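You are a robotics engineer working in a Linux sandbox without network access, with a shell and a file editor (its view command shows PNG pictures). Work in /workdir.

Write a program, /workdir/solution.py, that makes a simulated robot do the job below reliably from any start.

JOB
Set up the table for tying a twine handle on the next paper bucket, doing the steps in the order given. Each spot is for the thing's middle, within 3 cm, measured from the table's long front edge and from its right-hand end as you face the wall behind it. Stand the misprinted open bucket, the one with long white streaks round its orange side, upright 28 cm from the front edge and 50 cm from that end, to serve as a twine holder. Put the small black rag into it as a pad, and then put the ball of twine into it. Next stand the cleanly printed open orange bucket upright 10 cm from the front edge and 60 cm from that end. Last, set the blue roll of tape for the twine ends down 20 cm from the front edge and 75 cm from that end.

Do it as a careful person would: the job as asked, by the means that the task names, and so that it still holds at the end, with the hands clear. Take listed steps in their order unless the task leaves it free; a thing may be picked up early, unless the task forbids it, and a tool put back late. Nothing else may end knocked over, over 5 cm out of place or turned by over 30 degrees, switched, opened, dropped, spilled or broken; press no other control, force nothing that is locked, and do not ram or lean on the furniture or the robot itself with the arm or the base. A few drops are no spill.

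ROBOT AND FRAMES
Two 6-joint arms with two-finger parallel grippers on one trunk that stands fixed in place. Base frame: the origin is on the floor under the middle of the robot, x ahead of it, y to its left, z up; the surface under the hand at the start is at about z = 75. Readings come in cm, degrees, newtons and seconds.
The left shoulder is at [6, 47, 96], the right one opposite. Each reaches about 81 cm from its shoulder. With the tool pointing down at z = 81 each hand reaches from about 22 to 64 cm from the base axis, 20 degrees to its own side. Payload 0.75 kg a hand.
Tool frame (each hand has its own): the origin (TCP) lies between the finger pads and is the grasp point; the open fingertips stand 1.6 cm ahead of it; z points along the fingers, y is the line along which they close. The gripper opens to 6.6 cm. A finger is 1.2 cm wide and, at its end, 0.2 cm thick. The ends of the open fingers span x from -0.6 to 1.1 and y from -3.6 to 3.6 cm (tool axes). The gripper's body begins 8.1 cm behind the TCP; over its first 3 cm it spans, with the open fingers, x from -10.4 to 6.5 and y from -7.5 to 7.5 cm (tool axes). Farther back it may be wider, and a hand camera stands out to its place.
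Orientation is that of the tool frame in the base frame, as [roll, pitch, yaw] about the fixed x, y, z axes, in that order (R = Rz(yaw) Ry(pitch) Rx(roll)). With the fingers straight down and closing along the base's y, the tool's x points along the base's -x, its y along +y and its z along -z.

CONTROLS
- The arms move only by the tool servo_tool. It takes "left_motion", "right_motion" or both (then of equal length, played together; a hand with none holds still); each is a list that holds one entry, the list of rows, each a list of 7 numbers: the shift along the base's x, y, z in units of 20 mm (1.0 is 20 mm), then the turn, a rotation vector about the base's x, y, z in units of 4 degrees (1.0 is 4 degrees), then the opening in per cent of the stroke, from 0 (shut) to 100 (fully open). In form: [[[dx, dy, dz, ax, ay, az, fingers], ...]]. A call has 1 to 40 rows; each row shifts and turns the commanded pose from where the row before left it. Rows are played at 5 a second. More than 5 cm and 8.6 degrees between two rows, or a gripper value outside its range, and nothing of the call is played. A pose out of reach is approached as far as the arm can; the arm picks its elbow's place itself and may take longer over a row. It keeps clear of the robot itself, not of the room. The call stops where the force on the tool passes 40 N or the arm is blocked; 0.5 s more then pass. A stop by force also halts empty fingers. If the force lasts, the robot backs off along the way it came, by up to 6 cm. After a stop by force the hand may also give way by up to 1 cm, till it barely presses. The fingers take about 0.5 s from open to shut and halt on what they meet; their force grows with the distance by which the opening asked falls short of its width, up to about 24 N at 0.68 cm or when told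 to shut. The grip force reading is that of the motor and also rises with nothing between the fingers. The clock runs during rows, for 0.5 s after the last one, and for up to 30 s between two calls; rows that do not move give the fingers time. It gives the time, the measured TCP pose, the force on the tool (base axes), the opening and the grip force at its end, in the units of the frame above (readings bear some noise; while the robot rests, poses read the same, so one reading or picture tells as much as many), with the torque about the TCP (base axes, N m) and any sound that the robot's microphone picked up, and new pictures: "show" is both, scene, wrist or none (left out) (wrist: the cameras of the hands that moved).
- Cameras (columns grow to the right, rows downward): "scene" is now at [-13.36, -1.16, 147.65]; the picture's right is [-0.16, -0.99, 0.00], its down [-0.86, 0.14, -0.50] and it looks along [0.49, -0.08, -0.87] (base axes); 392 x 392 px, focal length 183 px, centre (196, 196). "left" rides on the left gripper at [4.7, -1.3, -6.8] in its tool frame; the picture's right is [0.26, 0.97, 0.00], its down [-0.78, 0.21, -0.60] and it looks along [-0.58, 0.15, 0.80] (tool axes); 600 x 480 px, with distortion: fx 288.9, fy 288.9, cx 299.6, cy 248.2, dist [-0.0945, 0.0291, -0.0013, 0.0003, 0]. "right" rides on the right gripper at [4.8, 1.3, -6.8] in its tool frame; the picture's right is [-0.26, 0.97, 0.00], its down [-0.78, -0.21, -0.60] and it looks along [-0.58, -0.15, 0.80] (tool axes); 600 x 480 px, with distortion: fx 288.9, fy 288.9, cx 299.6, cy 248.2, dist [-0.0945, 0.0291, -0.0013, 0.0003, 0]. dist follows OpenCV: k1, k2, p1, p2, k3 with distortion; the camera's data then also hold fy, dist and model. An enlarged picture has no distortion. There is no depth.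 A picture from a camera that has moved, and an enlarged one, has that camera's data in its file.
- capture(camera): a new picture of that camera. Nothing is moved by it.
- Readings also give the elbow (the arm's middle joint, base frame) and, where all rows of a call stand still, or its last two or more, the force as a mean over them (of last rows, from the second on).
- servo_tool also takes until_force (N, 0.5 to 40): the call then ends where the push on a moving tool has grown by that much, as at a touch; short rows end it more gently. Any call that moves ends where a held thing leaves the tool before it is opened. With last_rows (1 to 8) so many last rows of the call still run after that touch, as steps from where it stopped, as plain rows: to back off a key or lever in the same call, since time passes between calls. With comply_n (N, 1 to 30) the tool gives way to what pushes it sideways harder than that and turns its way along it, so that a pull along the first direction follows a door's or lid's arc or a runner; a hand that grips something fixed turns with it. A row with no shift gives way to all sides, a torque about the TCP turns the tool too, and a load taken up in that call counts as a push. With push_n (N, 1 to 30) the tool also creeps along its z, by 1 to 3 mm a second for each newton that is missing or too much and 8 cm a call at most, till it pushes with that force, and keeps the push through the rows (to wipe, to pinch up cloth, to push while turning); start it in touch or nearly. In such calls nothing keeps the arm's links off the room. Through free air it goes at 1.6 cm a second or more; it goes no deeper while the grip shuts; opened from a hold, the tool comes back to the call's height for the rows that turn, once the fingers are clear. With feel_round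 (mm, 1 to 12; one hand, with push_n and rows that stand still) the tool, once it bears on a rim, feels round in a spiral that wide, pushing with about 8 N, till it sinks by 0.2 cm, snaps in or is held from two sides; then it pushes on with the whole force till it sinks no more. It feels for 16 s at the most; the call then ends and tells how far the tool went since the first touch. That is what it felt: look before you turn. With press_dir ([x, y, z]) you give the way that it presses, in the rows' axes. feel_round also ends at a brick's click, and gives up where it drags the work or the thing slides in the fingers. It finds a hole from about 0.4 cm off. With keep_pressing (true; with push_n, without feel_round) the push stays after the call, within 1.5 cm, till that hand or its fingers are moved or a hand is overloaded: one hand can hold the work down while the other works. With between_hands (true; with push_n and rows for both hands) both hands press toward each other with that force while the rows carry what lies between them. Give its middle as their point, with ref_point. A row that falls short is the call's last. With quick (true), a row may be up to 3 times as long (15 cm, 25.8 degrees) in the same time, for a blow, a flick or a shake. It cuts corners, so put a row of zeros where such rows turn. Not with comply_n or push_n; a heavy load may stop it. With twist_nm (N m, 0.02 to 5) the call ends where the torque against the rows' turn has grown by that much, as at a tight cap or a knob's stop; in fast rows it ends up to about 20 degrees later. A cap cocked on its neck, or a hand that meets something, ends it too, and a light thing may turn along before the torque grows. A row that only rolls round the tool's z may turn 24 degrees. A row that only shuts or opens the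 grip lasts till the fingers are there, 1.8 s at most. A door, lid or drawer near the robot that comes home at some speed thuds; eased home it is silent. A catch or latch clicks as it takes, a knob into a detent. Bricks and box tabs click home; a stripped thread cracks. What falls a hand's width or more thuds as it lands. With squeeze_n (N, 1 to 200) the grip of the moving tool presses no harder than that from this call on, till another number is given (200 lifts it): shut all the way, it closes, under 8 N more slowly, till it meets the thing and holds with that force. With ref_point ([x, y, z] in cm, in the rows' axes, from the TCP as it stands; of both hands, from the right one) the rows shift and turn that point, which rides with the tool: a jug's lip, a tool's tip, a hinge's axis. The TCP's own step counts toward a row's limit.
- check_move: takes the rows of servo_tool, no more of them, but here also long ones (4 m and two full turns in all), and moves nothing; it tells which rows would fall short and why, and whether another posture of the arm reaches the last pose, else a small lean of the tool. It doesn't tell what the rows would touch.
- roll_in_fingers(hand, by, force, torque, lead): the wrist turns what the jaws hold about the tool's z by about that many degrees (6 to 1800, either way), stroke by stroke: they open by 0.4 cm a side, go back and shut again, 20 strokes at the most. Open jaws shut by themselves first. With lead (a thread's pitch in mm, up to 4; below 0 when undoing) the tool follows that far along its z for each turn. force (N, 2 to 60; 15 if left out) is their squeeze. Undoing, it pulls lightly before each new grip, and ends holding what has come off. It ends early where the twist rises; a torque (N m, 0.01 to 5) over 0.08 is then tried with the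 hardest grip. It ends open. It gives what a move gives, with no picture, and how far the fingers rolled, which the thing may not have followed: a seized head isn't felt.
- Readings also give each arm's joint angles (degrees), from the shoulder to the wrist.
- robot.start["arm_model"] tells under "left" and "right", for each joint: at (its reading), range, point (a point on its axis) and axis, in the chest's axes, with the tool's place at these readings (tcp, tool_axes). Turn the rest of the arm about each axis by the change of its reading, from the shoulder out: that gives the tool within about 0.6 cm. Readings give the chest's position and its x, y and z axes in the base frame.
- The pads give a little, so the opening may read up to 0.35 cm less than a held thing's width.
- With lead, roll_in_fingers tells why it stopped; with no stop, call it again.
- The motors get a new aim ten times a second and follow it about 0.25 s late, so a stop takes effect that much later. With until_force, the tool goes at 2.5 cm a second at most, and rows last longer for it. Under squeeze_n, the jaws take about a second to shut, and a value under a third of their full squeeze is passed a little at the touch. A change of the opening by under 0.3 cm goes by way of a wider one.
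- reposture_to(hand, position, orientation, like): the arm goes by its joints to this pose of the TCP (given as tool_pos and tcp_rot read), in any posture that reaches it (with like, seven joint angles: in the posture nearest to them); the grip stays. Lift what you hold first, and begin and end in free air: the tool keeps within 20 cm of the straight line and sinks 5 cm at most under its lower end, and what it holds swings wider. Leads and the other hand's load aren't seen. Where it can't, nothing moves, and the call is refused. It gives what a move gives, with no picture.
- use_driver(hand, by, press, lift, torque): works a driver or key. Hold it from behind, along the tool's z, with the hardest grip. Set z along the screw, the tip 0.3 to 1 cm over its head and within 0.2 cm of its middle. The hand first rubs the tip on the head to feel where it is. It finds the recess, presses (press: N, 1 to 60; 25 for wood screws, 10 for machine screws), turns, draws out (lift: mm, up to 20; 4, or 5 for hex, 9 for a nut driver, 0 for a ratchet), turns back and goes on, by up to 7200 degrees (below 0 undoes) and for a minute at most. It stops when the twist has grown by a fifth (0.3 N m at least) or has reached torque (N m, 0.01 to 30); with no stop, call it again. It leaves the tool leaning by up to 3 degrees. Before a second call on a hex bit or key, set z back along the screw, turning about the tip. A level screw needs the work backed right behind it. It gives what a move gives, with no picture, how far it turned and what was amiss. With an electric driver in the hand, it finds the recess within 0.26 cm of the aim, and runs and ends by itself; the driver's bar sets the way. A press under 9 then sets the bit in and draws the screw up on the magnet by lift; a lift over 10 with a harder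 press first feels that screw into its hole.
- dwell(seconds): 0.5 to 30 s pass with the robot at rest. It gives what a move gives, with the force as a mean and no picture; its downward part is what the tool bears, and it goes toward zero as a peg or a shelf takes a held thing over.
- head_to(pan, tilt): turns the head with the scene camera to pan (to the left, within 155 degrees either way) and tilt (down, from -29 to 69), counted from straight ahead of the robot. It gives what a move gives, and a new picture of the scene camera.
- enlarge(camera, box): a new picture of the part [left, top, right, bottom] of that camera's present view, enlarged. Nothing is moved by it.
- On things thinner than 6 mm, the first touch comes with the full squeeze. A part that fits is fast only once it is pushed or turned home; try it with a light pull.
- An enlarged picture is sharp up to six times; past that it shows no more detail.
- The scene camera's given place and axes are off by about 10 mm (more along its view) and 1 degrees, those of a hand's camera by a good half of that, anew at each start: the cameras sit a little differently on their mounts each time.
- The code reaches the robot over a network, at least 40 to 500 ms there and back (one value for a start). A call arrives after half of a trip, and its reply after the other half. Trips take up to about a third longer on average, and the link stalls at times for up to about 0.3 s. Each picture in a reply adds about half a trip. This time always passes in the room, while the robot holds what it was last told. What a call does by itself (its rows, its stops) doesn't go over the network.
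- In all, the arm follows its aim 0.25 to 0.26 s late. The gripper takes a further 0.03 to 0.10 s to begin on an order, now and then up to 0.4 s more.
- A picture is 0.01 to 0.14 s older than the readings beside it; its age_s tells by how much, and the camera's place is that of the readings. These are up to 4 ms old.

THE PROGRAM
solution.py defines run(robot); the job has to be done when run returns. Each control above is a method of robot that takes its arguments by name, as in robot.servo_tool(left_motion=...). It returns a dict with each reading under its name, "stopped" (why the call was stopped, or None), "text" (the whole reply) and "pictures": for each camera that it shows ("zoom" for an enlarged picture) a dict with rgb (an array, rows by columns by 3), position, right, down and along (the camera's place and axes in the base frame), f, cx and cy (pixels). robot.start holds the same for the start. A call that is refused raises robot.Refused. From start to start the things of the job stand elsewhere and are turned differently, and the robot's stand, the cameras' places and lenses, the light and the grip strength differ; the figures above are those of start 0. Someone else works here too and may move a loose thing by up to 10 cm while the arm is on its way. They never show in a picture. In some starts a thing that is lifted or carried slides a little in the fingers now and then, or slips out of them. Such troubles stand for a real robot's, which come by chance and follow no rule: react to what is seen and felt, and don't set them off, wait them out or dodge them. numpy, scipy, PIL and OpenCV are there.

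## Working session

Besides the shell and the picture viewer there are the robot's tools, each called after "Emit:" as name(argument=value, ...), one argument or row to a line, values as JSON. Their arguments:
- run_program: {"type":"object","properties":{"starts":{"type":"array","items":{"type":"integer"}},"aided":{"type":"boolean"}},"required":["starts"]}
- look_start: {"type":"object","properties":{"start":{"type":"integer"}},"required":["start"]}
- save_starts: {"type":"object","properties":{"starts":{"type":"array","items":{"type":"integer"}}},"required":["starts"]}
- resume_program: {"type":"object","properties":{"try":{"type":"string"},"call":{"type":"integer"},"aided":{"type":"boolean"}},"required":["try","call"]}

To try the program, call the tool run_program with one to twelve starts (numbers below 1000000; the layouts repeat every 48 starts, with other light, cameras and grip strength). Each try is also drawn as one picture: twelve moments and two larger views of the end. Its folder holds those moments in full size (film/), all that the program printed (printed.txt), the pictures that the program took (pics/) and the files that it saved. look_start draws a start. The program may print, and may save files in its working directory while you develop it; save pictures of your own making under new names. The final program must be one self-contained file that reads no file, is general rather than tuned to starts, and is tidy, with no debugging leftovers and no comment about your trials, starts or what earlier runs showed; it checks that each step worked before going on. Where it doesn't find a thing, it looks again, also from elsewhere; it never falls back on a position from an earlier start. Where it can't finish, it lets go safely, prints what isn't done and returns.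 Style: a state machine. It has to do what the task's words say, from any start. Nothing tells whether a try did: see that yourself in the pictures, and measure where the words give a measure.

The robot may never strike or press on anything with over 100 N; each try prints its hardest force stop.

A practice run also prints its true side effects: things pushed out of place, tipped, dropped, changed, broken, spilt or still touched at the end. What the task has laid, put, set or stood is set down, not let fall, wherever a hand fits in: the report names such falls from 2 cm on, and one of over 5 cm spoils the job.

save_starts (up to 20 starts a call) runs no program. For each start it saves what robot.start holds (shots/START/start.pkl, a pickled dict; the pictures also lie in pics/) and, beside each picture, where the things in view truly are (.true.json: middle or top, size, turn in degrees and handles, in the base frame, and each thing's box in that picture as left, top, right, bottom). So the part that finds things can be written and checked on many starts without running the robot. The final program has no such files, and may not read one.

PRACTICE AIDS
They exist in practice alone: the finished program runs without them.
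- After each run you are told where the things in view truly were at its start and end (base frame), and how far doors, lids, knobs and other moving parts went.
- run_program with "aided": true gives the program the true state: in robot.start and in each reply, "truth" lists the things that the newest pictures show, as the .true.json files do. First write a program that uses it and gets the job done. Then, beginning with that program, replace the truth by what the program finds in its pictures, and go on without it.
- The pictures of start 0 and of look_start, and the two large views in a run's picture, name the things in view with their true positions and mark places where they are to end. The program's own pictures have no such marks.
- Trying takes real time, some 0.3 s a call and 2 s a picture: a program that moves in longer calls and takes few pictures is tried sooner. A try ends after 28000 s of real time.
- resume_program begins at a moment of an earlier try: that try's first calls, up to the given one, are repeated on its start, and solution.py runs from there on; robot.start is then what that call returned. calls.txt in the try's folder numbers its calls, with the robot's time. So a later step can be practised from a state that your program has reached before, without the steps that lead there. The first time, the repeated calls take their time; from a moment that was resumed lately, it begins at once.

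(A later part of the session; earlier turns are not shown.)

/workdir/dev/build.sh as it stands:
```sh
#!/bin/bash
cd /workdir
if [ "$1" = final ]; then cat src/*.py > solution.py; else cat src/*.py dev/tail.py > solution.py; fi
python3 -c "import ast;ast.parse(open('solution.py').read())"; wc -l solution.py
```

Emit:
run_program(
  starts=[2883,2932,2982,3032,3082,3132,3183,3232,3281,3331,3381,3430],
  aided=true,
)

```text
start 2883: the program ran to its end; ended at 316 s after 169 calls; force stops 0; side effects: none; picture: runs/043_start2883/film.png
truly, at the start (base frame, cm): misprinted bucket middle [34.0, -7.0, 82.2], turned -90.0 degrees; work table middle [61.4, 61.4, 37.5], turned -90.0 degrees; rag middle [65.3, -33.0, 76.3], its own corners [[63.6, -28.6, 76.4], [66.0, -38.3, 76.4], [65.5, -37.6, 75.3], [63.1, -28.0, 75.3]], 33% lying open; ball of twine middle [58.2, 8.9, 78.6], turned -147.0 degrees; blank bucket middle [33.3, 13.3, 82.2], turned 176.0 degrees; masking tape middle [54.5, 23.8, 76.2], turned -98.0 degrees; twine length middle [40.1, -21.6, 75.1]; twine length middle [33.7, -28.0, 75.1]; twine length middle [38.2, -29.3, 76.7]; twine length middle [38.4, -29.5, 76.6]; twine length middle [39.3, -30.1, 77.3]; twine length middle [38.4, -29.6, 76.5]; twine length middle [43.3, -24.2, 75.8]; twine length middle [38.3, -29.6, 76.4]; twine length middle [43.3, -26.6, 76.8]; twine length middle [43.9, -24.4, 75.8]
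truly, at the end (base frame, cm): misprinted bucket middle [52.4, -8.5, 82.2], turned -107.0 degrees; work table middle [61.4, 61.4, 37.5], turned -90.0 degrees; rag middle [52.2, -6.6, 77.3], its own corners [[51.7, -1.9, 78.6], [51.0, -11.8, 77.2], [50.2, -9.9, 76.1], [54.4, -1.9, 77.4]], 35% lying open; ball of twine middle [55.9, -9.5, 79.9], turned 180.0 degrees; blank bucket middle [34.5, 1.9, 82.2], turned 176.0 degrees; masking tape middle [44.5, 16.7, 76.2], turned -160.0 degrees; finished bucket middle [42.0, 47.9, 96.1], turned 60.0 degrees; finished bucket middle [42.0, 47.9, 95.2], turned 50.0 degrees; finished bucket middle [42.0, 47.9, 94.3], turned 70.0 degrees; finished bucket middle [42.0, 47.9, 93.5], turned 40.0 degrees; finished bucket middle [42.0, 47.9, 92.6], turned 80.0 degrees; finished bucket middle [42.0, 47.9, 91.7], turned 60.0 degrees; finished bucket middle [42.0, 47.9, 90.8], turned 30.0 degrees; finished bucket middle [42.0, 47.9, 90.0], turned 70.0 degrees; finished bucket middle [42.0, 47.9, 89.1], turned 50.0 degrees; finished bucket middle [42.0, 47.9, 88.2], turned 90.0 degrees
The misprinted bucket stands 0.5 cm from its spot.
The rag is in the holder.
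The ball of twine is in the holder.
The clean bucket stands 0.3 cm from its spot.
The tape stands 0.2 cm from its spot.
The table is set up.

start 2932: the program ran to its end; ended at 332 s after 174 calls; force stops 0; side effects: none; picture: runs/043_start2932/film.png
truly, at the start (base frame, cm): misprinted bucket middle [29.0, -7.0, 82.2], turned -90.0 degrees; work table middle [56.4, 61.4, 37.5], turned -90.0 degrees; rag middle [60.3, -33.0, 76.3], its own corners [[58.6, -28.7, 76.4], [61.0, -38.3, 76.4], [60.5, -37.7, 75.3], [58.1, -28.0, 75.3]], 33% lying open; ball of twine middle [51.3, 8.1, 78.6], turned 75.0 degrees; blank bucket middle [34.4, 13.3, 82.2], turned 13.0 degrees; masking tape middle [55.4, 24.9, 76.2], turned -164.0 degrees; twine length middle [35.1, -21.6, 75.1]; twine length middle [38.3, -24.2, 75.8]; twine length middle [42.0, -22.2, 76.1]; twine length middle [38.3, -26.6, 76.8]; twine length middle [38.9, -24.4, 75.8]; twine length middle [42.4, -22.4, 76.0]; twine length middle [33.2, -29.3, 76.7]; twine length middle [34.3, -30.1, 77.3]; twine length middle [33.3, -29.5, 76.6]; twine length middle [33.4, -29.6, 76.5]
truly, at the end (base frame, cm): misprinted bucket middle [48.0, -8.6, 82.2], turned -89.0 degrees; work table middle [56.4, 61.4, 37.5], turned -90.0 degrees; rag middle [49.8, -7.1, 77.2], its own corners [[46.0, -10.1, 76.8], [54.4, -5.9, 78.8], [53.3, -4.4, 76.7], [46.0, -9.0, 76.1]], 36% lying open; ball of twine middle [50.7, -11.2, 80.2], turned 151.0 degrees; blank bucket middle [30.2, 2.0, 82.2], turned 15.0 degrees; masking tape middle [40.3, 16.6, 76.2], turned 135.0 degrees; finished bucket middle [37.0, 47.9, 96.1], turned 60.0 degrees; finished bucket middle [37.0, 47.9, 95.2], turned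 50.0 degrees; finished bucket middle [37.0, 47.9, 94.3], turned 70.0 degrees; finished bucket middle [37.0, 47.9, 93.5], turned 40.0 degrees; finished bucket middle [37.0, 47.9, 92.6], turned 80.0 degrees; finished bucket middle [37.0, 47.9, 91.7], turned 60.0 degrees; finished bucket middle [37.0, 47.9, 90.8], turned 30.0 degrees; finished bucket middle [37.0, 47.9, 90.0], turned 70.0 degrees; finished bucket middle [37.0, 47.9, 89.1], turned 50.0 degrees; finished bucket middle [37.0, 47.9, 88.2], turned 90.0 degrees
The misprinted bucket stands 0.4 cm from its spot.
The rag is in the holder.
The ball of twine is in the holder.
The clean bucket stands 0.3 cm from its spot.
The tape stands 0.3 cm from its spot.
The table is set up.

start 2982: the program ran to its end; ended at 325 s after 173 calls; force stops 0; side effects: none; picture: runs/043_start2982/film.png
truly, at the start (base frame, cm): misprinted bucket middle [34.0, -7.0, 82.2], turned -90.0 degrees; work table middle [61.4, 61.4, 37.5], turned -90.0 degrees; rag middle [65.3, -33.0, 76.3], its own corners [[63.6, -28.6, 76.4], [66.0, -38.3, 76.4], [65.5, -37.6, 75.3], [63.1, -28.0, 75.3]], 33% lying open; ball of twine middle [58.5, 9.4, 78.6], turned -174.0 degrees; blank bucket middle [33.8, 13.4, 82.2], turned 174.0 degrees; masking tape middle [57.3, 26.0, 76.2], turned -65.0 degrees; twine length middle [40.1, -21.6, 75.1]; twine length middle [39.3, -30.1, 77.3]; twine length middle [38.2, -29.3, 76.7]; twine length middle [38.4, -29.5, 76.6]; twine length middle [38.4, -29.6, 76.5]; twine length middle [43.3, -26.6, 76.8]; twine length middle [33.7, -28.0, 75.1]; twine length middle [38.3, -29.6, 76.4]; twine length middle [43.3, -24.2, 75.8]; twine length middle [42.6, -28.6, 76.8]
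truly, at the end (base frame, cm): misprinted bucket middle [53.5, -8.0, 82.2], turned -118.0 degrees; work table middle [61.4, 61.4, 37.5], turned -90.0 degrees; rag middle [54.2, -10.6, 78.0], its own corners [[57.7, -11.2, 80.7], [49.3, -8.3, 76.9], [51.0, -10.8, 76.7], [58.9, -12.0, 76.7]], 34% lying open; ball of twine middle [56.1, -5.4, 79.5], turned -142.0 degrees; blank bucket middle [34.9, 1.8, 82.2], turned 173.0 degrees; masking tape middle [45.4, 16.8, 76.2], turned -157.0 degrees; finished bucket middle [42.0, 47.9, 96.1], turned 60.0 degrees; finished bucket middle [42.0, 47.9, 95.2], turned 50.0 degrees; finished bucket middle [42.0, 47.9, 94.3], turned 70.0 degrees; finished bucket middle [42.0, 47.9, 93.5], turned 40.0 degrees; finished bucket middle [42.0, 47.9, 92.6], turned 80.0 degrees; finished bucket middle [42.0, 47.9, 91.7], turned 60.0 degrees; finished bucket middle [42.0, 47.9, 90.8], turned 30.0 degrees; finished bucket middle [42.0, 47.9, 90.0], turned 70.0 degrees; finished bucket middle [42.0, 47.9, 89.1], turned 50.0 degrees; finished bucket middle [42.0, 47.9, 88.2], turned 90.0 degrees
The misprinted bucket stands 0.3 cm from its spot.
The rag is in the holder.
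The ball of twine is in the holder.
The clean bucket stands 0.3 cm from its spot.
The tape stands 0.2 cm from its spot.
The table is set up.

start 3032: the program ran to its end; ended at 291 s after 167 calls; force stops 0; side effects: none; picture: runs/043_start3032/film.png
truly, at the start (base frame, cm): misprinted bucket middle [35.8, -6.8, 82.2], turned 1.0 degrees; work table middle [61.4, 61.4, 37.5], turned -90.0 degrees; rag middle [65.3, -33.0, 76.3], its own corners [[63.6, -28.6, 76.4], [66.0, -38.3, 76.4], [65.5, -37.6, 75.3], [63.1, -28.0, 75.3]], 33% lying open; ball of twine middle [57.7, 10.0, 78.6], turned 100.0 degrees; blank bucket middle [37.1, 14.9, 82.2], turned -103.0 degrees; masking tape middle [59.7, 23.4, 76.2], turned -28.0 degrees; twine length middle [40.1, -21.6, 75.1]; twine length middle [33.7, -28.0, 75.1]; twine length middle [38.2, -29.3, 76.7]; twine length middle [43.3, -24.2, 75.8]; twine length middle [38.4, -29.5, 76.6]; twine length middle [43.3, -26.6, 76.8]; twine length middle [39.3, -30.1, 77.3]; twine length middle [38.4, -29.6, 76.5]; twine length middle [43.9, -24.4, 75.8]; twine length middle [38.3, -29.6, 76.4]
truly, at the end (base frame, cm): misprinted bucket middle [53.6, -8.2, 82.2], turned -29.0 degrees; work table middle [61.4, 61.4, 37.5], turned -90.0 degrees; rag middle [53.7, -6.3, 77.3], its own corners [[54.2, -2.0, 79.0], [53.2, -11.5, 77.7], [51.3, -9.7, 76.1], [54.2, -1.3, 77.6]], 35% lying open; ball of twine middle [57.3, -8.0, 80.2], turned 96.0 degrees; blank bucket middle [35.0, 1.8, 82.2], turned -104.0 degrees; masking tape middle [45.6, 16.9, 76.2], turned -60.0 degrees; finished bucket middle [42.0, 47.9, 96.1], turned 60.0 degrees; finished bucket middle [42.0, 47.9, 95.2], turned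 50.0 degrees; finished bucket middle [42.0, 47.9, 94.3], turned 70.0 degrees; finished bucket middle [42.0, 47.9, 93.5], turned 40.0 degrees; finished bucket middle [42.0, 47.9, 92.6], turned 80.0 degrees; finished bucket middle [42.0, 47.9, 91.7], turned 60.0 degrees; finished bucket middle [42.0, 47.9, 90.8], turned 30.0 degrees; finished bucket middle [42.0, 47.9, 90.0], turned 70.0 degrees; finished bucket middle [42.0, 47.9, 89.1], turned 50.0 degrees; finished bucket middle [42.0, 47.9, 88.2], turned 90.0 degrees
The misprinted bucket stands 0.1 cm from its spot.
The rag is in the holder.
The ball of twine is in the holder.
The clean bucket stands 0.3 cm from its spot.
The tape stands 0.6 cm from its spot.
The table is set up.

start 3082: the program ran to its end; ended at 414 s after 194 calls; force stops 0; side effects: none; picture: runs/043_start3082/film.png
truly, at the start (base frame, cm): misprinted bucket middle [29.0, -2.0, 82.2], turned -90.0 degrees; work table middle [56.4, 66.4, 37.5], turned -90.0 degrees; rag middle [60.3, -28.0, 76.3], its own corners [[58.6, -23.6, 76.4], [61.0, -33.3, 76.4], [60.5, -32.6, 75.3], [58.1, -23.0, 75.3]], 33% lying open; ball of twine middle [50.2, 13.0, 78.6], turned 4.0 degrees; blank bucket middle [31.5, 18.2, 82.2], turned -20.0 degrees; masking tape middle [53.8, 25.5, 76.2], turned 0.0 degrees; twine length middle [35.1, -16.6, 75.1]; twine length middle [38.3, -19.2, 75.8]; twine length middle [38.3, -21.6, 76.8]; twine length middle [38.9, -19.4, 75.8]; twine length middle [42.0, -17.2, 76.1]; twine length middle [33.2, -24.3, 76.7]; twine length middle [34.3, -25.1, 77.3]; twine length middle [33.4, -24.5, 76.6]; twine length middle [42.4, -17.3, 76.0]; finished bucket middle [37.0, 52.9, 96.1], turned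 60.0 degrees
truly, at the end (base frame, cm): misprinted bucket middle [48.0, -3.4, 82.2], turned -110.0 degrees; work table middle [56.4, 66.4, 37.5], turned -90.0 degrees; ball of twine middle [50.7, -1.2, 80.7], turned 57.0 degrees; blank bucket middle [30.2, 6.6, 82.2], turned -21.0 degrees; masking tape middle [40.5, 21.7, 76.2], turned 0.0 degrees; finished bucket middle [37.0, 52.9, 96.1], turned 60.0 degrees; finished bucket middle [37.0, 52.9, 95.2], turned 50.0 degrees; finished bucket middle [37.0, 52.9, 94.3], turned 70.0 degrees; finished bucket middle [37.0, 52.9, 93.5], turned 40.0 degrees; finished bucket middle [37.0, 52.9, 92.6], turned 80.0 degrees; finished bucket middle [37.0, 52.9, 91.7], turned 60.0 degrees; finished bucket middle [37.0, 52.9, 90.8], turned 30.0 degrees; finished bucket middle [37.0, 52.9, 90.0], turned 70.0 degrees; finished bucket middle [37.0, 52.9, 89.1], turned 50.0 degrees; finished bucket middle [37.0, 52.9, 88.2], turned 90.0 degrees; finished bucket middle [37.0, 52.9, 87.4], turned 70.0 degrees
The misprinted bucket stands 0.3 cm from its spot.
The rag is in the holder.
Setback: the fingers missed the ball of twine.
The ball of twine is in the holder.
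The clean bucket stands 0.1 cm from its spot.
The tape stands 0.2 cm from its spot.
The table is set up.

start 3132: the program ran to its end; ended at 291 s after 139 calls; force stops 0; side effects: none; picture: runs/043_start3132/film.png
truly, at the start (base frame, cm): misprinted bucket middle [34.9, 3.4, 82.2], turned -179.0 degrees; work table middle [61.4, 71.4, 37.5], turned -90.0 degrees; rag middle [65.3, -23.0, 76.3], its own corners [[63.6, -18.6, 76.4], [66.0, -28.3, 76.4], [65.5, -27.6, 75.3], [63.1, -18.0, 75.3]], 33% lying open; ball of twine middle [57.0, 20.4, 78.6], turned 91.0 degrees; blank bucket middle [35.3, 25.2, 82.2], turned 109.0 degrees; masking tape middle [58.3, 34.2, 76.2], turned 125.0 degrees; twine length middle [40.1, -11.6, 75.1]; twine length middle [33.7, -18.0, 75.1]; twine length middle [38.2, -19.3, 76.7]; twine length middle [39.3, -20.1, 77.3]; twine length middle [38.4, -19.5, 76.6]; twine length middle [38.4, -19.6, 76.5]; twine length middle [38.3, -19.6, 76.4]; twine length middle [43.3, -16.6, 76.8]; twine length middle [43.3, -14.2, 75.8]; twine length middle [43.9, -14.4, 75.8]
truly, at the end (base frame, cm): misprinted bucket middle [53.1, 1.4, 82.2], turned 180.0 degrees; work table middle [61.4, 71.4, 37.5], turned -90.0 degrees; rag middle [53.0, 4.3, 77.5], its own corners [[50.5, 0.8, 77.1], [56.7, 6.5, 79.4], [55.2, 7.9, 77.3], [52.0, 1.1, 76.1]], 35% lying open; ball of twine middle [55.9, 0.0, 79.9], turned 85.0 degrees; blank bucket middle [34.9, 12.1, 82.2], turned 107.0 degrees; masking tape middle [45.6, 27.0, 76.2], turned 101.0 degrees; finished bucket middle [42.0, 57.9, 96.1], turned 60.0 degrees; finished bucket middle [42.0, 57.9, 95.2], turned 50.0 degrees; finished bucket middle [42.0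, 57.9, 94.3], turned 70.0 degrees; finished bucket middle [42.0, 57.9, 93.5], turned 40.0 degrees; finished bucket middle [42.0, 57.9, 92.6], turned 80.0 degrees; finished bucket middle [42.0, 57.9, 91.7], turned 60.0 degrees; finished bucket middle [42.0, 57.9, 90.8], turned 30.0 degrees; twine length middle [42.6, -35.1, 77.1]; finished bucket middle [42.0, 57.9, 90.0], turned 70.0 degrees; twine length middle [40.6, -28.6, 76.9]
The misprinted bucket stands 0.1 cm from its spot.
The rag is in the holder.
The ball of twine is in the holder.
The clean bucket stands 0.5 cm from its spot.
The tape stands 0.7 cm from its spot.
The table is set up.

start 3183: the program ran to its end; ended at 305 s after 164 calls; force stops 0; side effects: none; picture: runs/043_start3183/film.png
truly, at the start (base frame, cm): misprinted bucket middle [29.0, -2.0, 82.2], turned -90.0 degrees; work table middle [56.4, 66.4, 37.5], turned -90.0 degrees; rag middle [60.3, -28.0, 76.3], its own corners [[58.6, -23.7, 76.4], [61.0, -33.3, 76.4], [60.5, -32.7, 75.3], [58.1, -23.0, 75.3]], 33% lying open; ball of twine middle [51.0, 14.7, 78.6], turned 171.0 degrees; blank bucket middle [32.4, 17.1, 82.2], turned 179.0 degrees; masking tape middle [51.3, 29.2, 76.2], turned -69.0 degrees; finished bucket middle [37.0, 52.9, 96.1], turned 60.0 degrees; finished bucket middle [37.0, 52.9, 95.2], turned 50.0 degrees; finished bucket middle [37.0, 52.9, 94.3], turned 70.0 degrees; finished bucket middle [37.0, 52.9, 93.5], turned 40.0 degrees; finished bucket middle [37.0, 52.9, 92.6], turned 80.0 degrees; finished bucket middle [37.0, 52.9, 91.7], turned 60.0 degrees; finished bucket middle [37.0, 52.9, 90.8], turned 30.0 degrees; finished bucket middle [37.0, 52.9, 90.0], turned 70.0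 degrees; finished bucket middle [37.0, 52.9, 89.1], turned 50.0 degrees; twine length middle [35.1, -16.6, 75.1]
truly, at the end (base frame, cm): misprinted bucket middle [48.3, -2.9, 82.2], turned -108.0 degrees; work table middle [56.4, 66.4, 37.5], turned -90.0 degrees; ball of twine middle [51.5, -0.9, 80.9], turned -161.0 degrees; blank bucket middle [30.7, 6.7, 82.2], turned 178.0 degrees; masking tape middle [40.6, 21.8, 76.2], turned -100.0 degrees; finished bucket middle [37.0, 52.9, 96.1], turned 60.0 degrees; finished bucket middle [37.0, 52.9, 95.2], turned 50.0 degrees; finished bucket middle [37.0, 52.9, 94.3], turned 70.0 degrees; finished bucket middle [37.0, 52.9, 93.5], turned 40.0 degrees; finished bucket middle [37.0, 52.9, 92.6], turned 80.0 degrees; finished bucket middle [37.0, 52.9, 91.7], turned 60.0 degrees; finished bucket middle [37.0, 52.9, 90.8], turned 30.0 degrees; finished bucket middle [37.0, 52.9, 90.0], turned 70.0 degrees; finished bucket middle [37.0, 52.9, 89.1], turned 50.0 degrees; finished bucket middle [37.0, 52.9, 88.2], turned 90.0 degrees; finished bucket middle [37.0, 52.9, 87.4], turned 70.0 degrees
The misprinted bucket stands 0.5 cm from its spot.
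The rag is in the holder.
The ball of twine is in the holder.
The clean bucket stands 0.3 cm from its spot.
The tape stands 0.3 cm from its spot.
The table is set up.

start 3232: the program ran to its end; ended at 349 s after 172 calls; force stops 0; side effects: none; picture: runs/043_start3232/film.png
truly, at the start (base frame, cm): misprinted bucket middle [38.3, -6.5, 82.2], turned -96.0 degrees; work table middle [61.4, 61.4, 37.5], turned -90.0 degrees; rag middle [65.3, -33.0, 76.3], its own corners [[63.6, -28.7, 76.4], [66.0, -38.3, 76.4], [65.5, -37.7, 75.3], [63.1, -28.0, 75.3]], 33% lying open; ball of twine middle [58.5, 9.4, 78.6], turned 115.0 degrees; blank bucket middle [40.0, 14.0, 82.2], turned -83.0 degrees; masking tape middle [63.0, 26.2, 76.2], turned 88.0 degrees; twine length middle [40.1, -21.6, 75.1]; twine length middle [33.7, -28.0, 75.1]; twine length middle [38.2, -29.3, 76.7]; twine length middle [43.3, -24.2, 75.8]; twine length middle [38.3, -29.5, 76.6]; twine length middle [43.3, -26.6, 76.8]; twine length middle [39.3, -30.1, 77.3]; twine length middle [43.9, -24.4, 75.8]; twine length middle [38.4, -29.6, 76.5]; twine length middle [38.3, -29.6, 76.4]
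truly, at the end (base frame, cm): misprinted bucket middle [52.5, -8.4, 82.2], turned -124.0 degrees; work table middle [61.4, 61.4, 37.5], turned -90.0 degrees; rag middle [52.8, -11.2, 77.6], its own corners [[55.6, -13.3, 80.3], [47.4, -9.3, 76.5], [50.0, -10.8, 76.8], [57.2, -12.7, 76.1]], 37% lying open; ball of twine middle [54.9, -5.7, 79.7], turned -170.0 degrees; blank bucket middle [34.5, 2.0, 82.2], turned -82.0 degrees; masking tape middle [45.3, 16.8, 76.2], turned 40.0 degrees; finished bucket middle [42.0, 47.9, 96.1], turned 60.0 degrees; finished bucket middle [42.0, 47.9, 95.2], turned 50.0 degrees; finished bucket middle [42.0, 47.9, 94.3], turned 70.0 degrees; finished bucket middle [42.0, 47.9, 93.5], turned 40.0 degrees; finished bucket middle [42.0, 47.9, 92.6], turned 80.0 degrees; finished bucket middle [42.0, 47.9, 91.7], turned 60.0 degrees; finished bucket middle [42.0, 47.9, 90.8], turned 30.0 degrees; finished bucket middle [42.0, 47.9, 90.0], turned 70.0 degrees; finished bucket middle [42.0, 47.9, 89.1], turned 50.0 degrees; finished bucket middle [42.0, 47.9, 88.2], turned 90.0 degrees
The misprinted bucket stands 0.3 cm from its spot.
The rag is in the holder.
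The ball of twine is in the holder.
The clean bucket stands 0.3 cm from its spot.
The tape stands 0.6 cm from its spot.
The table is set up.

start 3281: the program ran to its end; ended at 408 s after 172 calls; force stops 0; side effects: none; picture: runs/043_start3281/film.png
truly, at the start (base frame, cm): misprinted bucket middle [29.0, -2.0, 82.2], turned -90.0 degrees; work table middle [56.4, 66.4, 37.5], turned -90.0 degrees; rag middle [60.3, -28.0, 76.3], its own corners [[58.6, -23.7, 76.4], [61.0, -33.3, 76.4], [60.5, -32.7, 75.3], [58.1, -23.0, 75.3]], 33% lying open; ball of twine middle [49.5, 12.2, 78.6], turned -5.0 degrees; blank bucket middle [31.6, 18.2, 82.2], turned -20.0 degrees; masking tape middle [53.1, 27.2, 76.2], turned -25.0 degrees; twine length middle [35.1, -16.6, 75.1]; twine length middle [38.3, -19.2, 75.8]; finished bucket middle [37.0, 52.9, 96.1], turned 60.0 degrees; twine length middle [38.3, -21.6, 76.8]; twine length middle [42.0, -17.2, 76.1]; twine length middle [38.9, -19.4, 75.8]; finished bucket middle [37.0, 52.9, 95.2], turned 50.0 degrees; twine length middle [42.4, -17.4, 76.0]; twine length middle [33.2, -24.3, 76.7]; twine length middle [34.3, -25.1, 77.3]
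truly, at the end (base frame, cm): misprinted bucket middle [48.1, -3.3, 82.2], turned -110.0 degrees; work table middle [56.4, 66.4, 37.5], turned -90.0 degrees; ball of twine middle [51.3, -1.3, 80.7], turned 35.0 degrees; blank bucket middle [30.3, 6.9, 82.2], turned -20.0 degrees; masking tape middle [40.7, 21.6, 76.2], turned -44.0 degrees; finished bucket middle [37.0, 52.9, 96.1], turned 60.0 degrees; finished bucket middle [37.0, 52.9, 95.2], turned 50.0 degrees; finished bucket middle [37.0, 52.9, 94.3], turned 70.0 degrees; finished bucket middle [37.0, 52.9, 93.5], turned 40.0 degrees; finished bucket middle [37.0, 52.9, 92.6], turned 80.0 degrees; finished bucket middle [37.0, 52.9, 91.7], turned 60.0 degrees; finished bucket middle [37.0, 52.9, 90.8], turned 30.0 degrees; finished bucket middle [37.0, 52.9, 89.1], turned 50.0 degrees; finished bucket middle [37.0, 52.9, 88.2], turned 90.0 degrees; finished bucket middle [37.0, 52.9, 87.4], turned 70.0 degrees; finished bucket middle [37.0, 52.9, 86.5], turned 40.0 degrees
The misprinted bucket stands 0.6 cm from its spot.
The rag is in the holder.
The ball of twine is 7 cm from where it was seen.
The ball of twine is in the holder.
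The clean bucket stands 0.1 cm from its spot.
The tape stands 0.4 cm from its spot.
The table is set up.

start 3331: the program ran to its end; ended at 349 s after 168 calls; force stops 0; side effects: none; picture: runs/043_start3331/film.png
truly, at the start (base frame, cm): misprinted bucket middle [34.0, -7.0, 82.2], turned -90.0 degrees; work table middle [61.4, 61.4, 37.5], turned -90.0 degrees; rag middle [65.3, -33.0, 76.3], its own corners [[63.6, -28.6, 76.4], [66.0, -38.3, 76.4], [65.5, -37.6, 75.3], [63.1, -28.0, 75.3]], 33% lying open; ball of twine middle [54.9, 9.6, 78.6], turned 46.0 degrees; blank bucket middle [35.5, 15.0, 82.2], turned 111.0 degrees; masking tape middle [56.7, 23.9, 76.2], turned -106.0 degrees; twine length middle [40.1, -21.6, 75.1]; twine length middle [33.7, -28.0, 75.1]; twine length middle [38.2, -29.3, 76.7]; twine length middle [38.4, -29.5, 76.6]; twine length middle [39.3, -30.1, 77.3]; twine length middle [38.4, -29.6, 76.5]; twine length middle [43.3, -24.2, 75.8]; twine length middle [43.3, -26.6, 76.8]; twine length middle [38.3, -29.6, 76.4]; twine length middle [43.9, -24.4, 75.8]
truly, at the end (base frame, cm): misprinted bucket middle [52.5, -8.3, 82.2], turned -117.0 degrees; work table middle [61.4, 61.4, 37.5], turned -90.0 degrees; rag middle [54.7, -9.2, 77.2], its own corners [[49.6, -9.3, 77.1], [58.7, -10.9, 79.2], [59.3, -8.7, 77.5], [50.8, -10.1, 76.1]], 34% lying open; ball of twine middle [54.1, -5.0, 80.0], turned 123.0 degrees; blank bucket middle [34.6, 2.0, 82.2], turned 110.0 degrees; masking tape middle [45.0, 17.0, 76.2], turned -165.0 degrees; finished bucket middle [42.0, 47.9, 96.1], turned 60.0 degrees; finished bucket middle [42.0, 47.9, 95.2], turned 50.0 degrees; finished bucket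 middle [42.0, 47.9, 94.3], turned 70.0 degrees; finished bucket middle [42.0, 47.9, 93.5], turned 40.0 degrees; finished bucket middle [42.0, 47.9, 92.6], turned 80.0 degrees; finished bucket middle [42.0, 47.9, 91.7], turned 60.0 degrees; finished bucket middle [42.0, 47.9, 90.8], turned 30.0 degrees; finished bucket middle [42.0, 47.9, 90.0], turned 70.0 degrees; finished bucket middle [42.0, 47.9, 89.1], turned 50.0 degrees; finished bucket middle [42.0, 47.9, 88.2], turned 90.0 degrees
The misprinted bucket stands 0.3 cm from its spot.
The rag is in the holder.
The ball of twine is in the holder.
The clean bucket stands 0.3 cm from its spot.
The tape stands 0.4 cm from its spot.
The table is set up.

start 3381: the program ran to its end; ended at 267 s after 135 calls; force stops 0; side effects: none; picture: runs/043_start3381/film.png
truly, at the start (base frame, cm): misprinted bucket middle [29.0, 3.0, 82.2], turned -90.0 degrees; work table middle [56.4, 71.4, 37.5], turned -90.0 degrees; rag middle [60.3, -23.0, 76.3], its own corners [[58.6, -18.7, 76.4], [61.0, -28.3, 76.4], [60.5, -27.7, 75.3], [58.1, -18.0, 75.3]], 33% lying open; ball of twine middle [48.8, 18.4, 78.6], turned -56.0 degrees; blank bucket middle [30.6, 24.3, 82.2], turned -97.0 degrees; masking tape middle [50.4, 33.1, 76.2], turned -118.0 degrees; twine length middle [35.1, -11.6, 75.1]; twine length middle [38.3, -16.6, 76.8]; twine length middle [38.3, -14.2, 75.8]; twine length middle [34.3, -20.1, 77.3]; twine length middle [33.2, -19.3, 76.7]; twine length middle [38.9, -14.4, 75.8]; twine length middle [33.3, -19.5, 76.6]; twine length middle [33.4, -19.6, 76.5]; twine length middle [42.0, -12.2, 76.1]; twine length middle [37.6, -18.6, 76.8]
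truly, at the end (base frame, cm): misprinted bucket middle [48.9, 2.2, 82.2], turned -90.0 degrees; work table middle [56.4, 71.4, 37.5], turned -90.0 degrees; rag middle [50.4, 4.7, 77.4], its own corners [[48.7, 0.2, 76.6], [53.1, 7.2, 80.2], [52.1, 8.1, 76.8], [46.6, 2.1, 76.2]], 36% lying open; ball of twine middle [51.0, -0.8, 80.4], turned -41.0 degrees; blank bucket middle [30.1, 12.3, 82.2], turned -99.0 degrees; masking tape middle [41.1, 26.6, 76.2], turned -120.0 degrees; finished bucket middle [37.0, 57.9, 96.1], turned 60.0 degrees; finished bucket middle [37.0, 57.9, 95.2], turned 50.0 degrees; finished bucket middle [37.0, 57.9, 94.3], turned 70.0 degrees; finished bucket middle [37.0, 57.9, 93.5], turned 40.0 degrees; finished bucket middle [37.0, 57.9, 92.6], turned 80.0 degrees; finished bucket middle [37.0, 57.9, 91.7], turned 60.0 degrees; finished bucket middle [37.0, 57.9, 90.8], turned 30.0 degrees; finished bucket middle [37.0, 57.9, 90.0], turned 70.0 degrees; twine length middle [37.6, -35.1, 77.1]; finished bucket middle [37.0, 57.9, 89.1], turned 50.0 degrees
The misprinted bucket stands 0.4 cm from its spot.
The rag is in the holder.
The ball of twine is in the holder.
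The clean bucket stands 0.4 cm from its spot.
The tape stands 0.7 cm from its spot.
The table is set up.

start 3430: the program ran to its end; ended at 339 s after 174 calls; force stops 0; side effects: none; picture: runs/043_start3430/film.png
truly, at the start (base frame, cm): misprinted bucket middle [29.0, -2.0, 82.2], turned -90.0 degrees; work table middle [56.4, 66.4, 37.5], turned -90.0 degrees; rag middle [60.3, -28.0, 76.3], its own corners [[58.6, -23.7, 76.4], [61.0, -33.3, 76.4], [60.5, -32.7, 75.3], [58.1, -23.0, 75.3]], 33% lying open; ball of twine middle [53.0, 14.0, 78.6], turned -69.0 degrees; blank bucket middle [28.9, 19.9, 82.2], turned 163.0 degrees; masking tape middle [56.8, 29.8, 76.2], turned -153.0 degrees; twine length middle [35.1, -16.6, 75.1]; twine length middle [34.3, -25.1, 77.3]; twine length middle [33.2, -24.3, 76.7]; twine length middle [38.3, -21.6, 76.8]; twine length middle [33.3, -24.5, 76.6]; twine length middle [38.3, -19.2, 75.8]; twine length middle [33.4, -24.6, 76.5]; twine length middle [33.3, -24.6, 76.4]; twine length middle [38.9, -19.4, 75.8]; twine length middle [28.7, -23.0, 75.1]
truly, at the end (base frame, cm): misprinted bucket middle [48.4, -3.5, 82.2], turned -106.0 degrees; work table middle [56.4, 66.4, 37.5], turned -90.0 degrees; rag middle [48.6, -1.3, 77.3], its own corners [[51.2, 2.0, 79.6], [48.3, -6.3, 77.2], [45.4, -4.1, 76.1], [49.0, 3.4, 78.0]], 35% lying open; ball of twine middle [52.0, -4.4, 80.1], turned -130.0 degrees; blank bucket middle [30.5, 6.9, 82.2], turned 163.0 degrees; masking tape middle [40.8, 22.0, 76.2], turned 152.0 degrees; finished bucket middle [37.0, 52.9, 96.1], turned 60.0 degrees; finished bucket middle [37.0, 52.9, 95.2], turned 50.0 degrees; finished bucket middle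 [37.0, 52.9, 94.3], turned 70.0 degrees; finished bucket middle [37.0, 52.9, 93.5], turned 40.0 degrees; finished bucket middle [37.0, 52.9, 92.6], turned 80.0 degrees; finished bucket middle [37.0, 52.9, 91.7], turned 60.0 degrees; finished bucket middle [37.0, 52.9, 90.8], turned 30.0 degrees; finished bucket middle [37.0, 52.9, 90.0], turned 70.0 degrees; finished bucket middle [37.0, 52.9, 89.1], turned 50.0 degrees; finished bucket middle [37.0, 52.9, 88.2], turned 90.0 degrees
The misprinted bucket stands 0.5 cm from its spot.
The rag is in the holder.
The ball of twine is 8 cm from where it was seen.
The ball of twine is in the holder.
The clean bucket stands 0.1 cm from its spot.
The tape stands 0.4 cm from its spot.
The table is set up.
```

```bash
cd /workdir && dev/build.sh final && wc -l solution.py && awk 'length>130' solution.py | wc -l && python -m pyflakes solution.py 2>&1 | head; grep -n "truth\|debug\|open(" solution.py | head -20
```

```text
1705 solution.py
1705 solution.py
0
python3.13: No module named pyflakes
```

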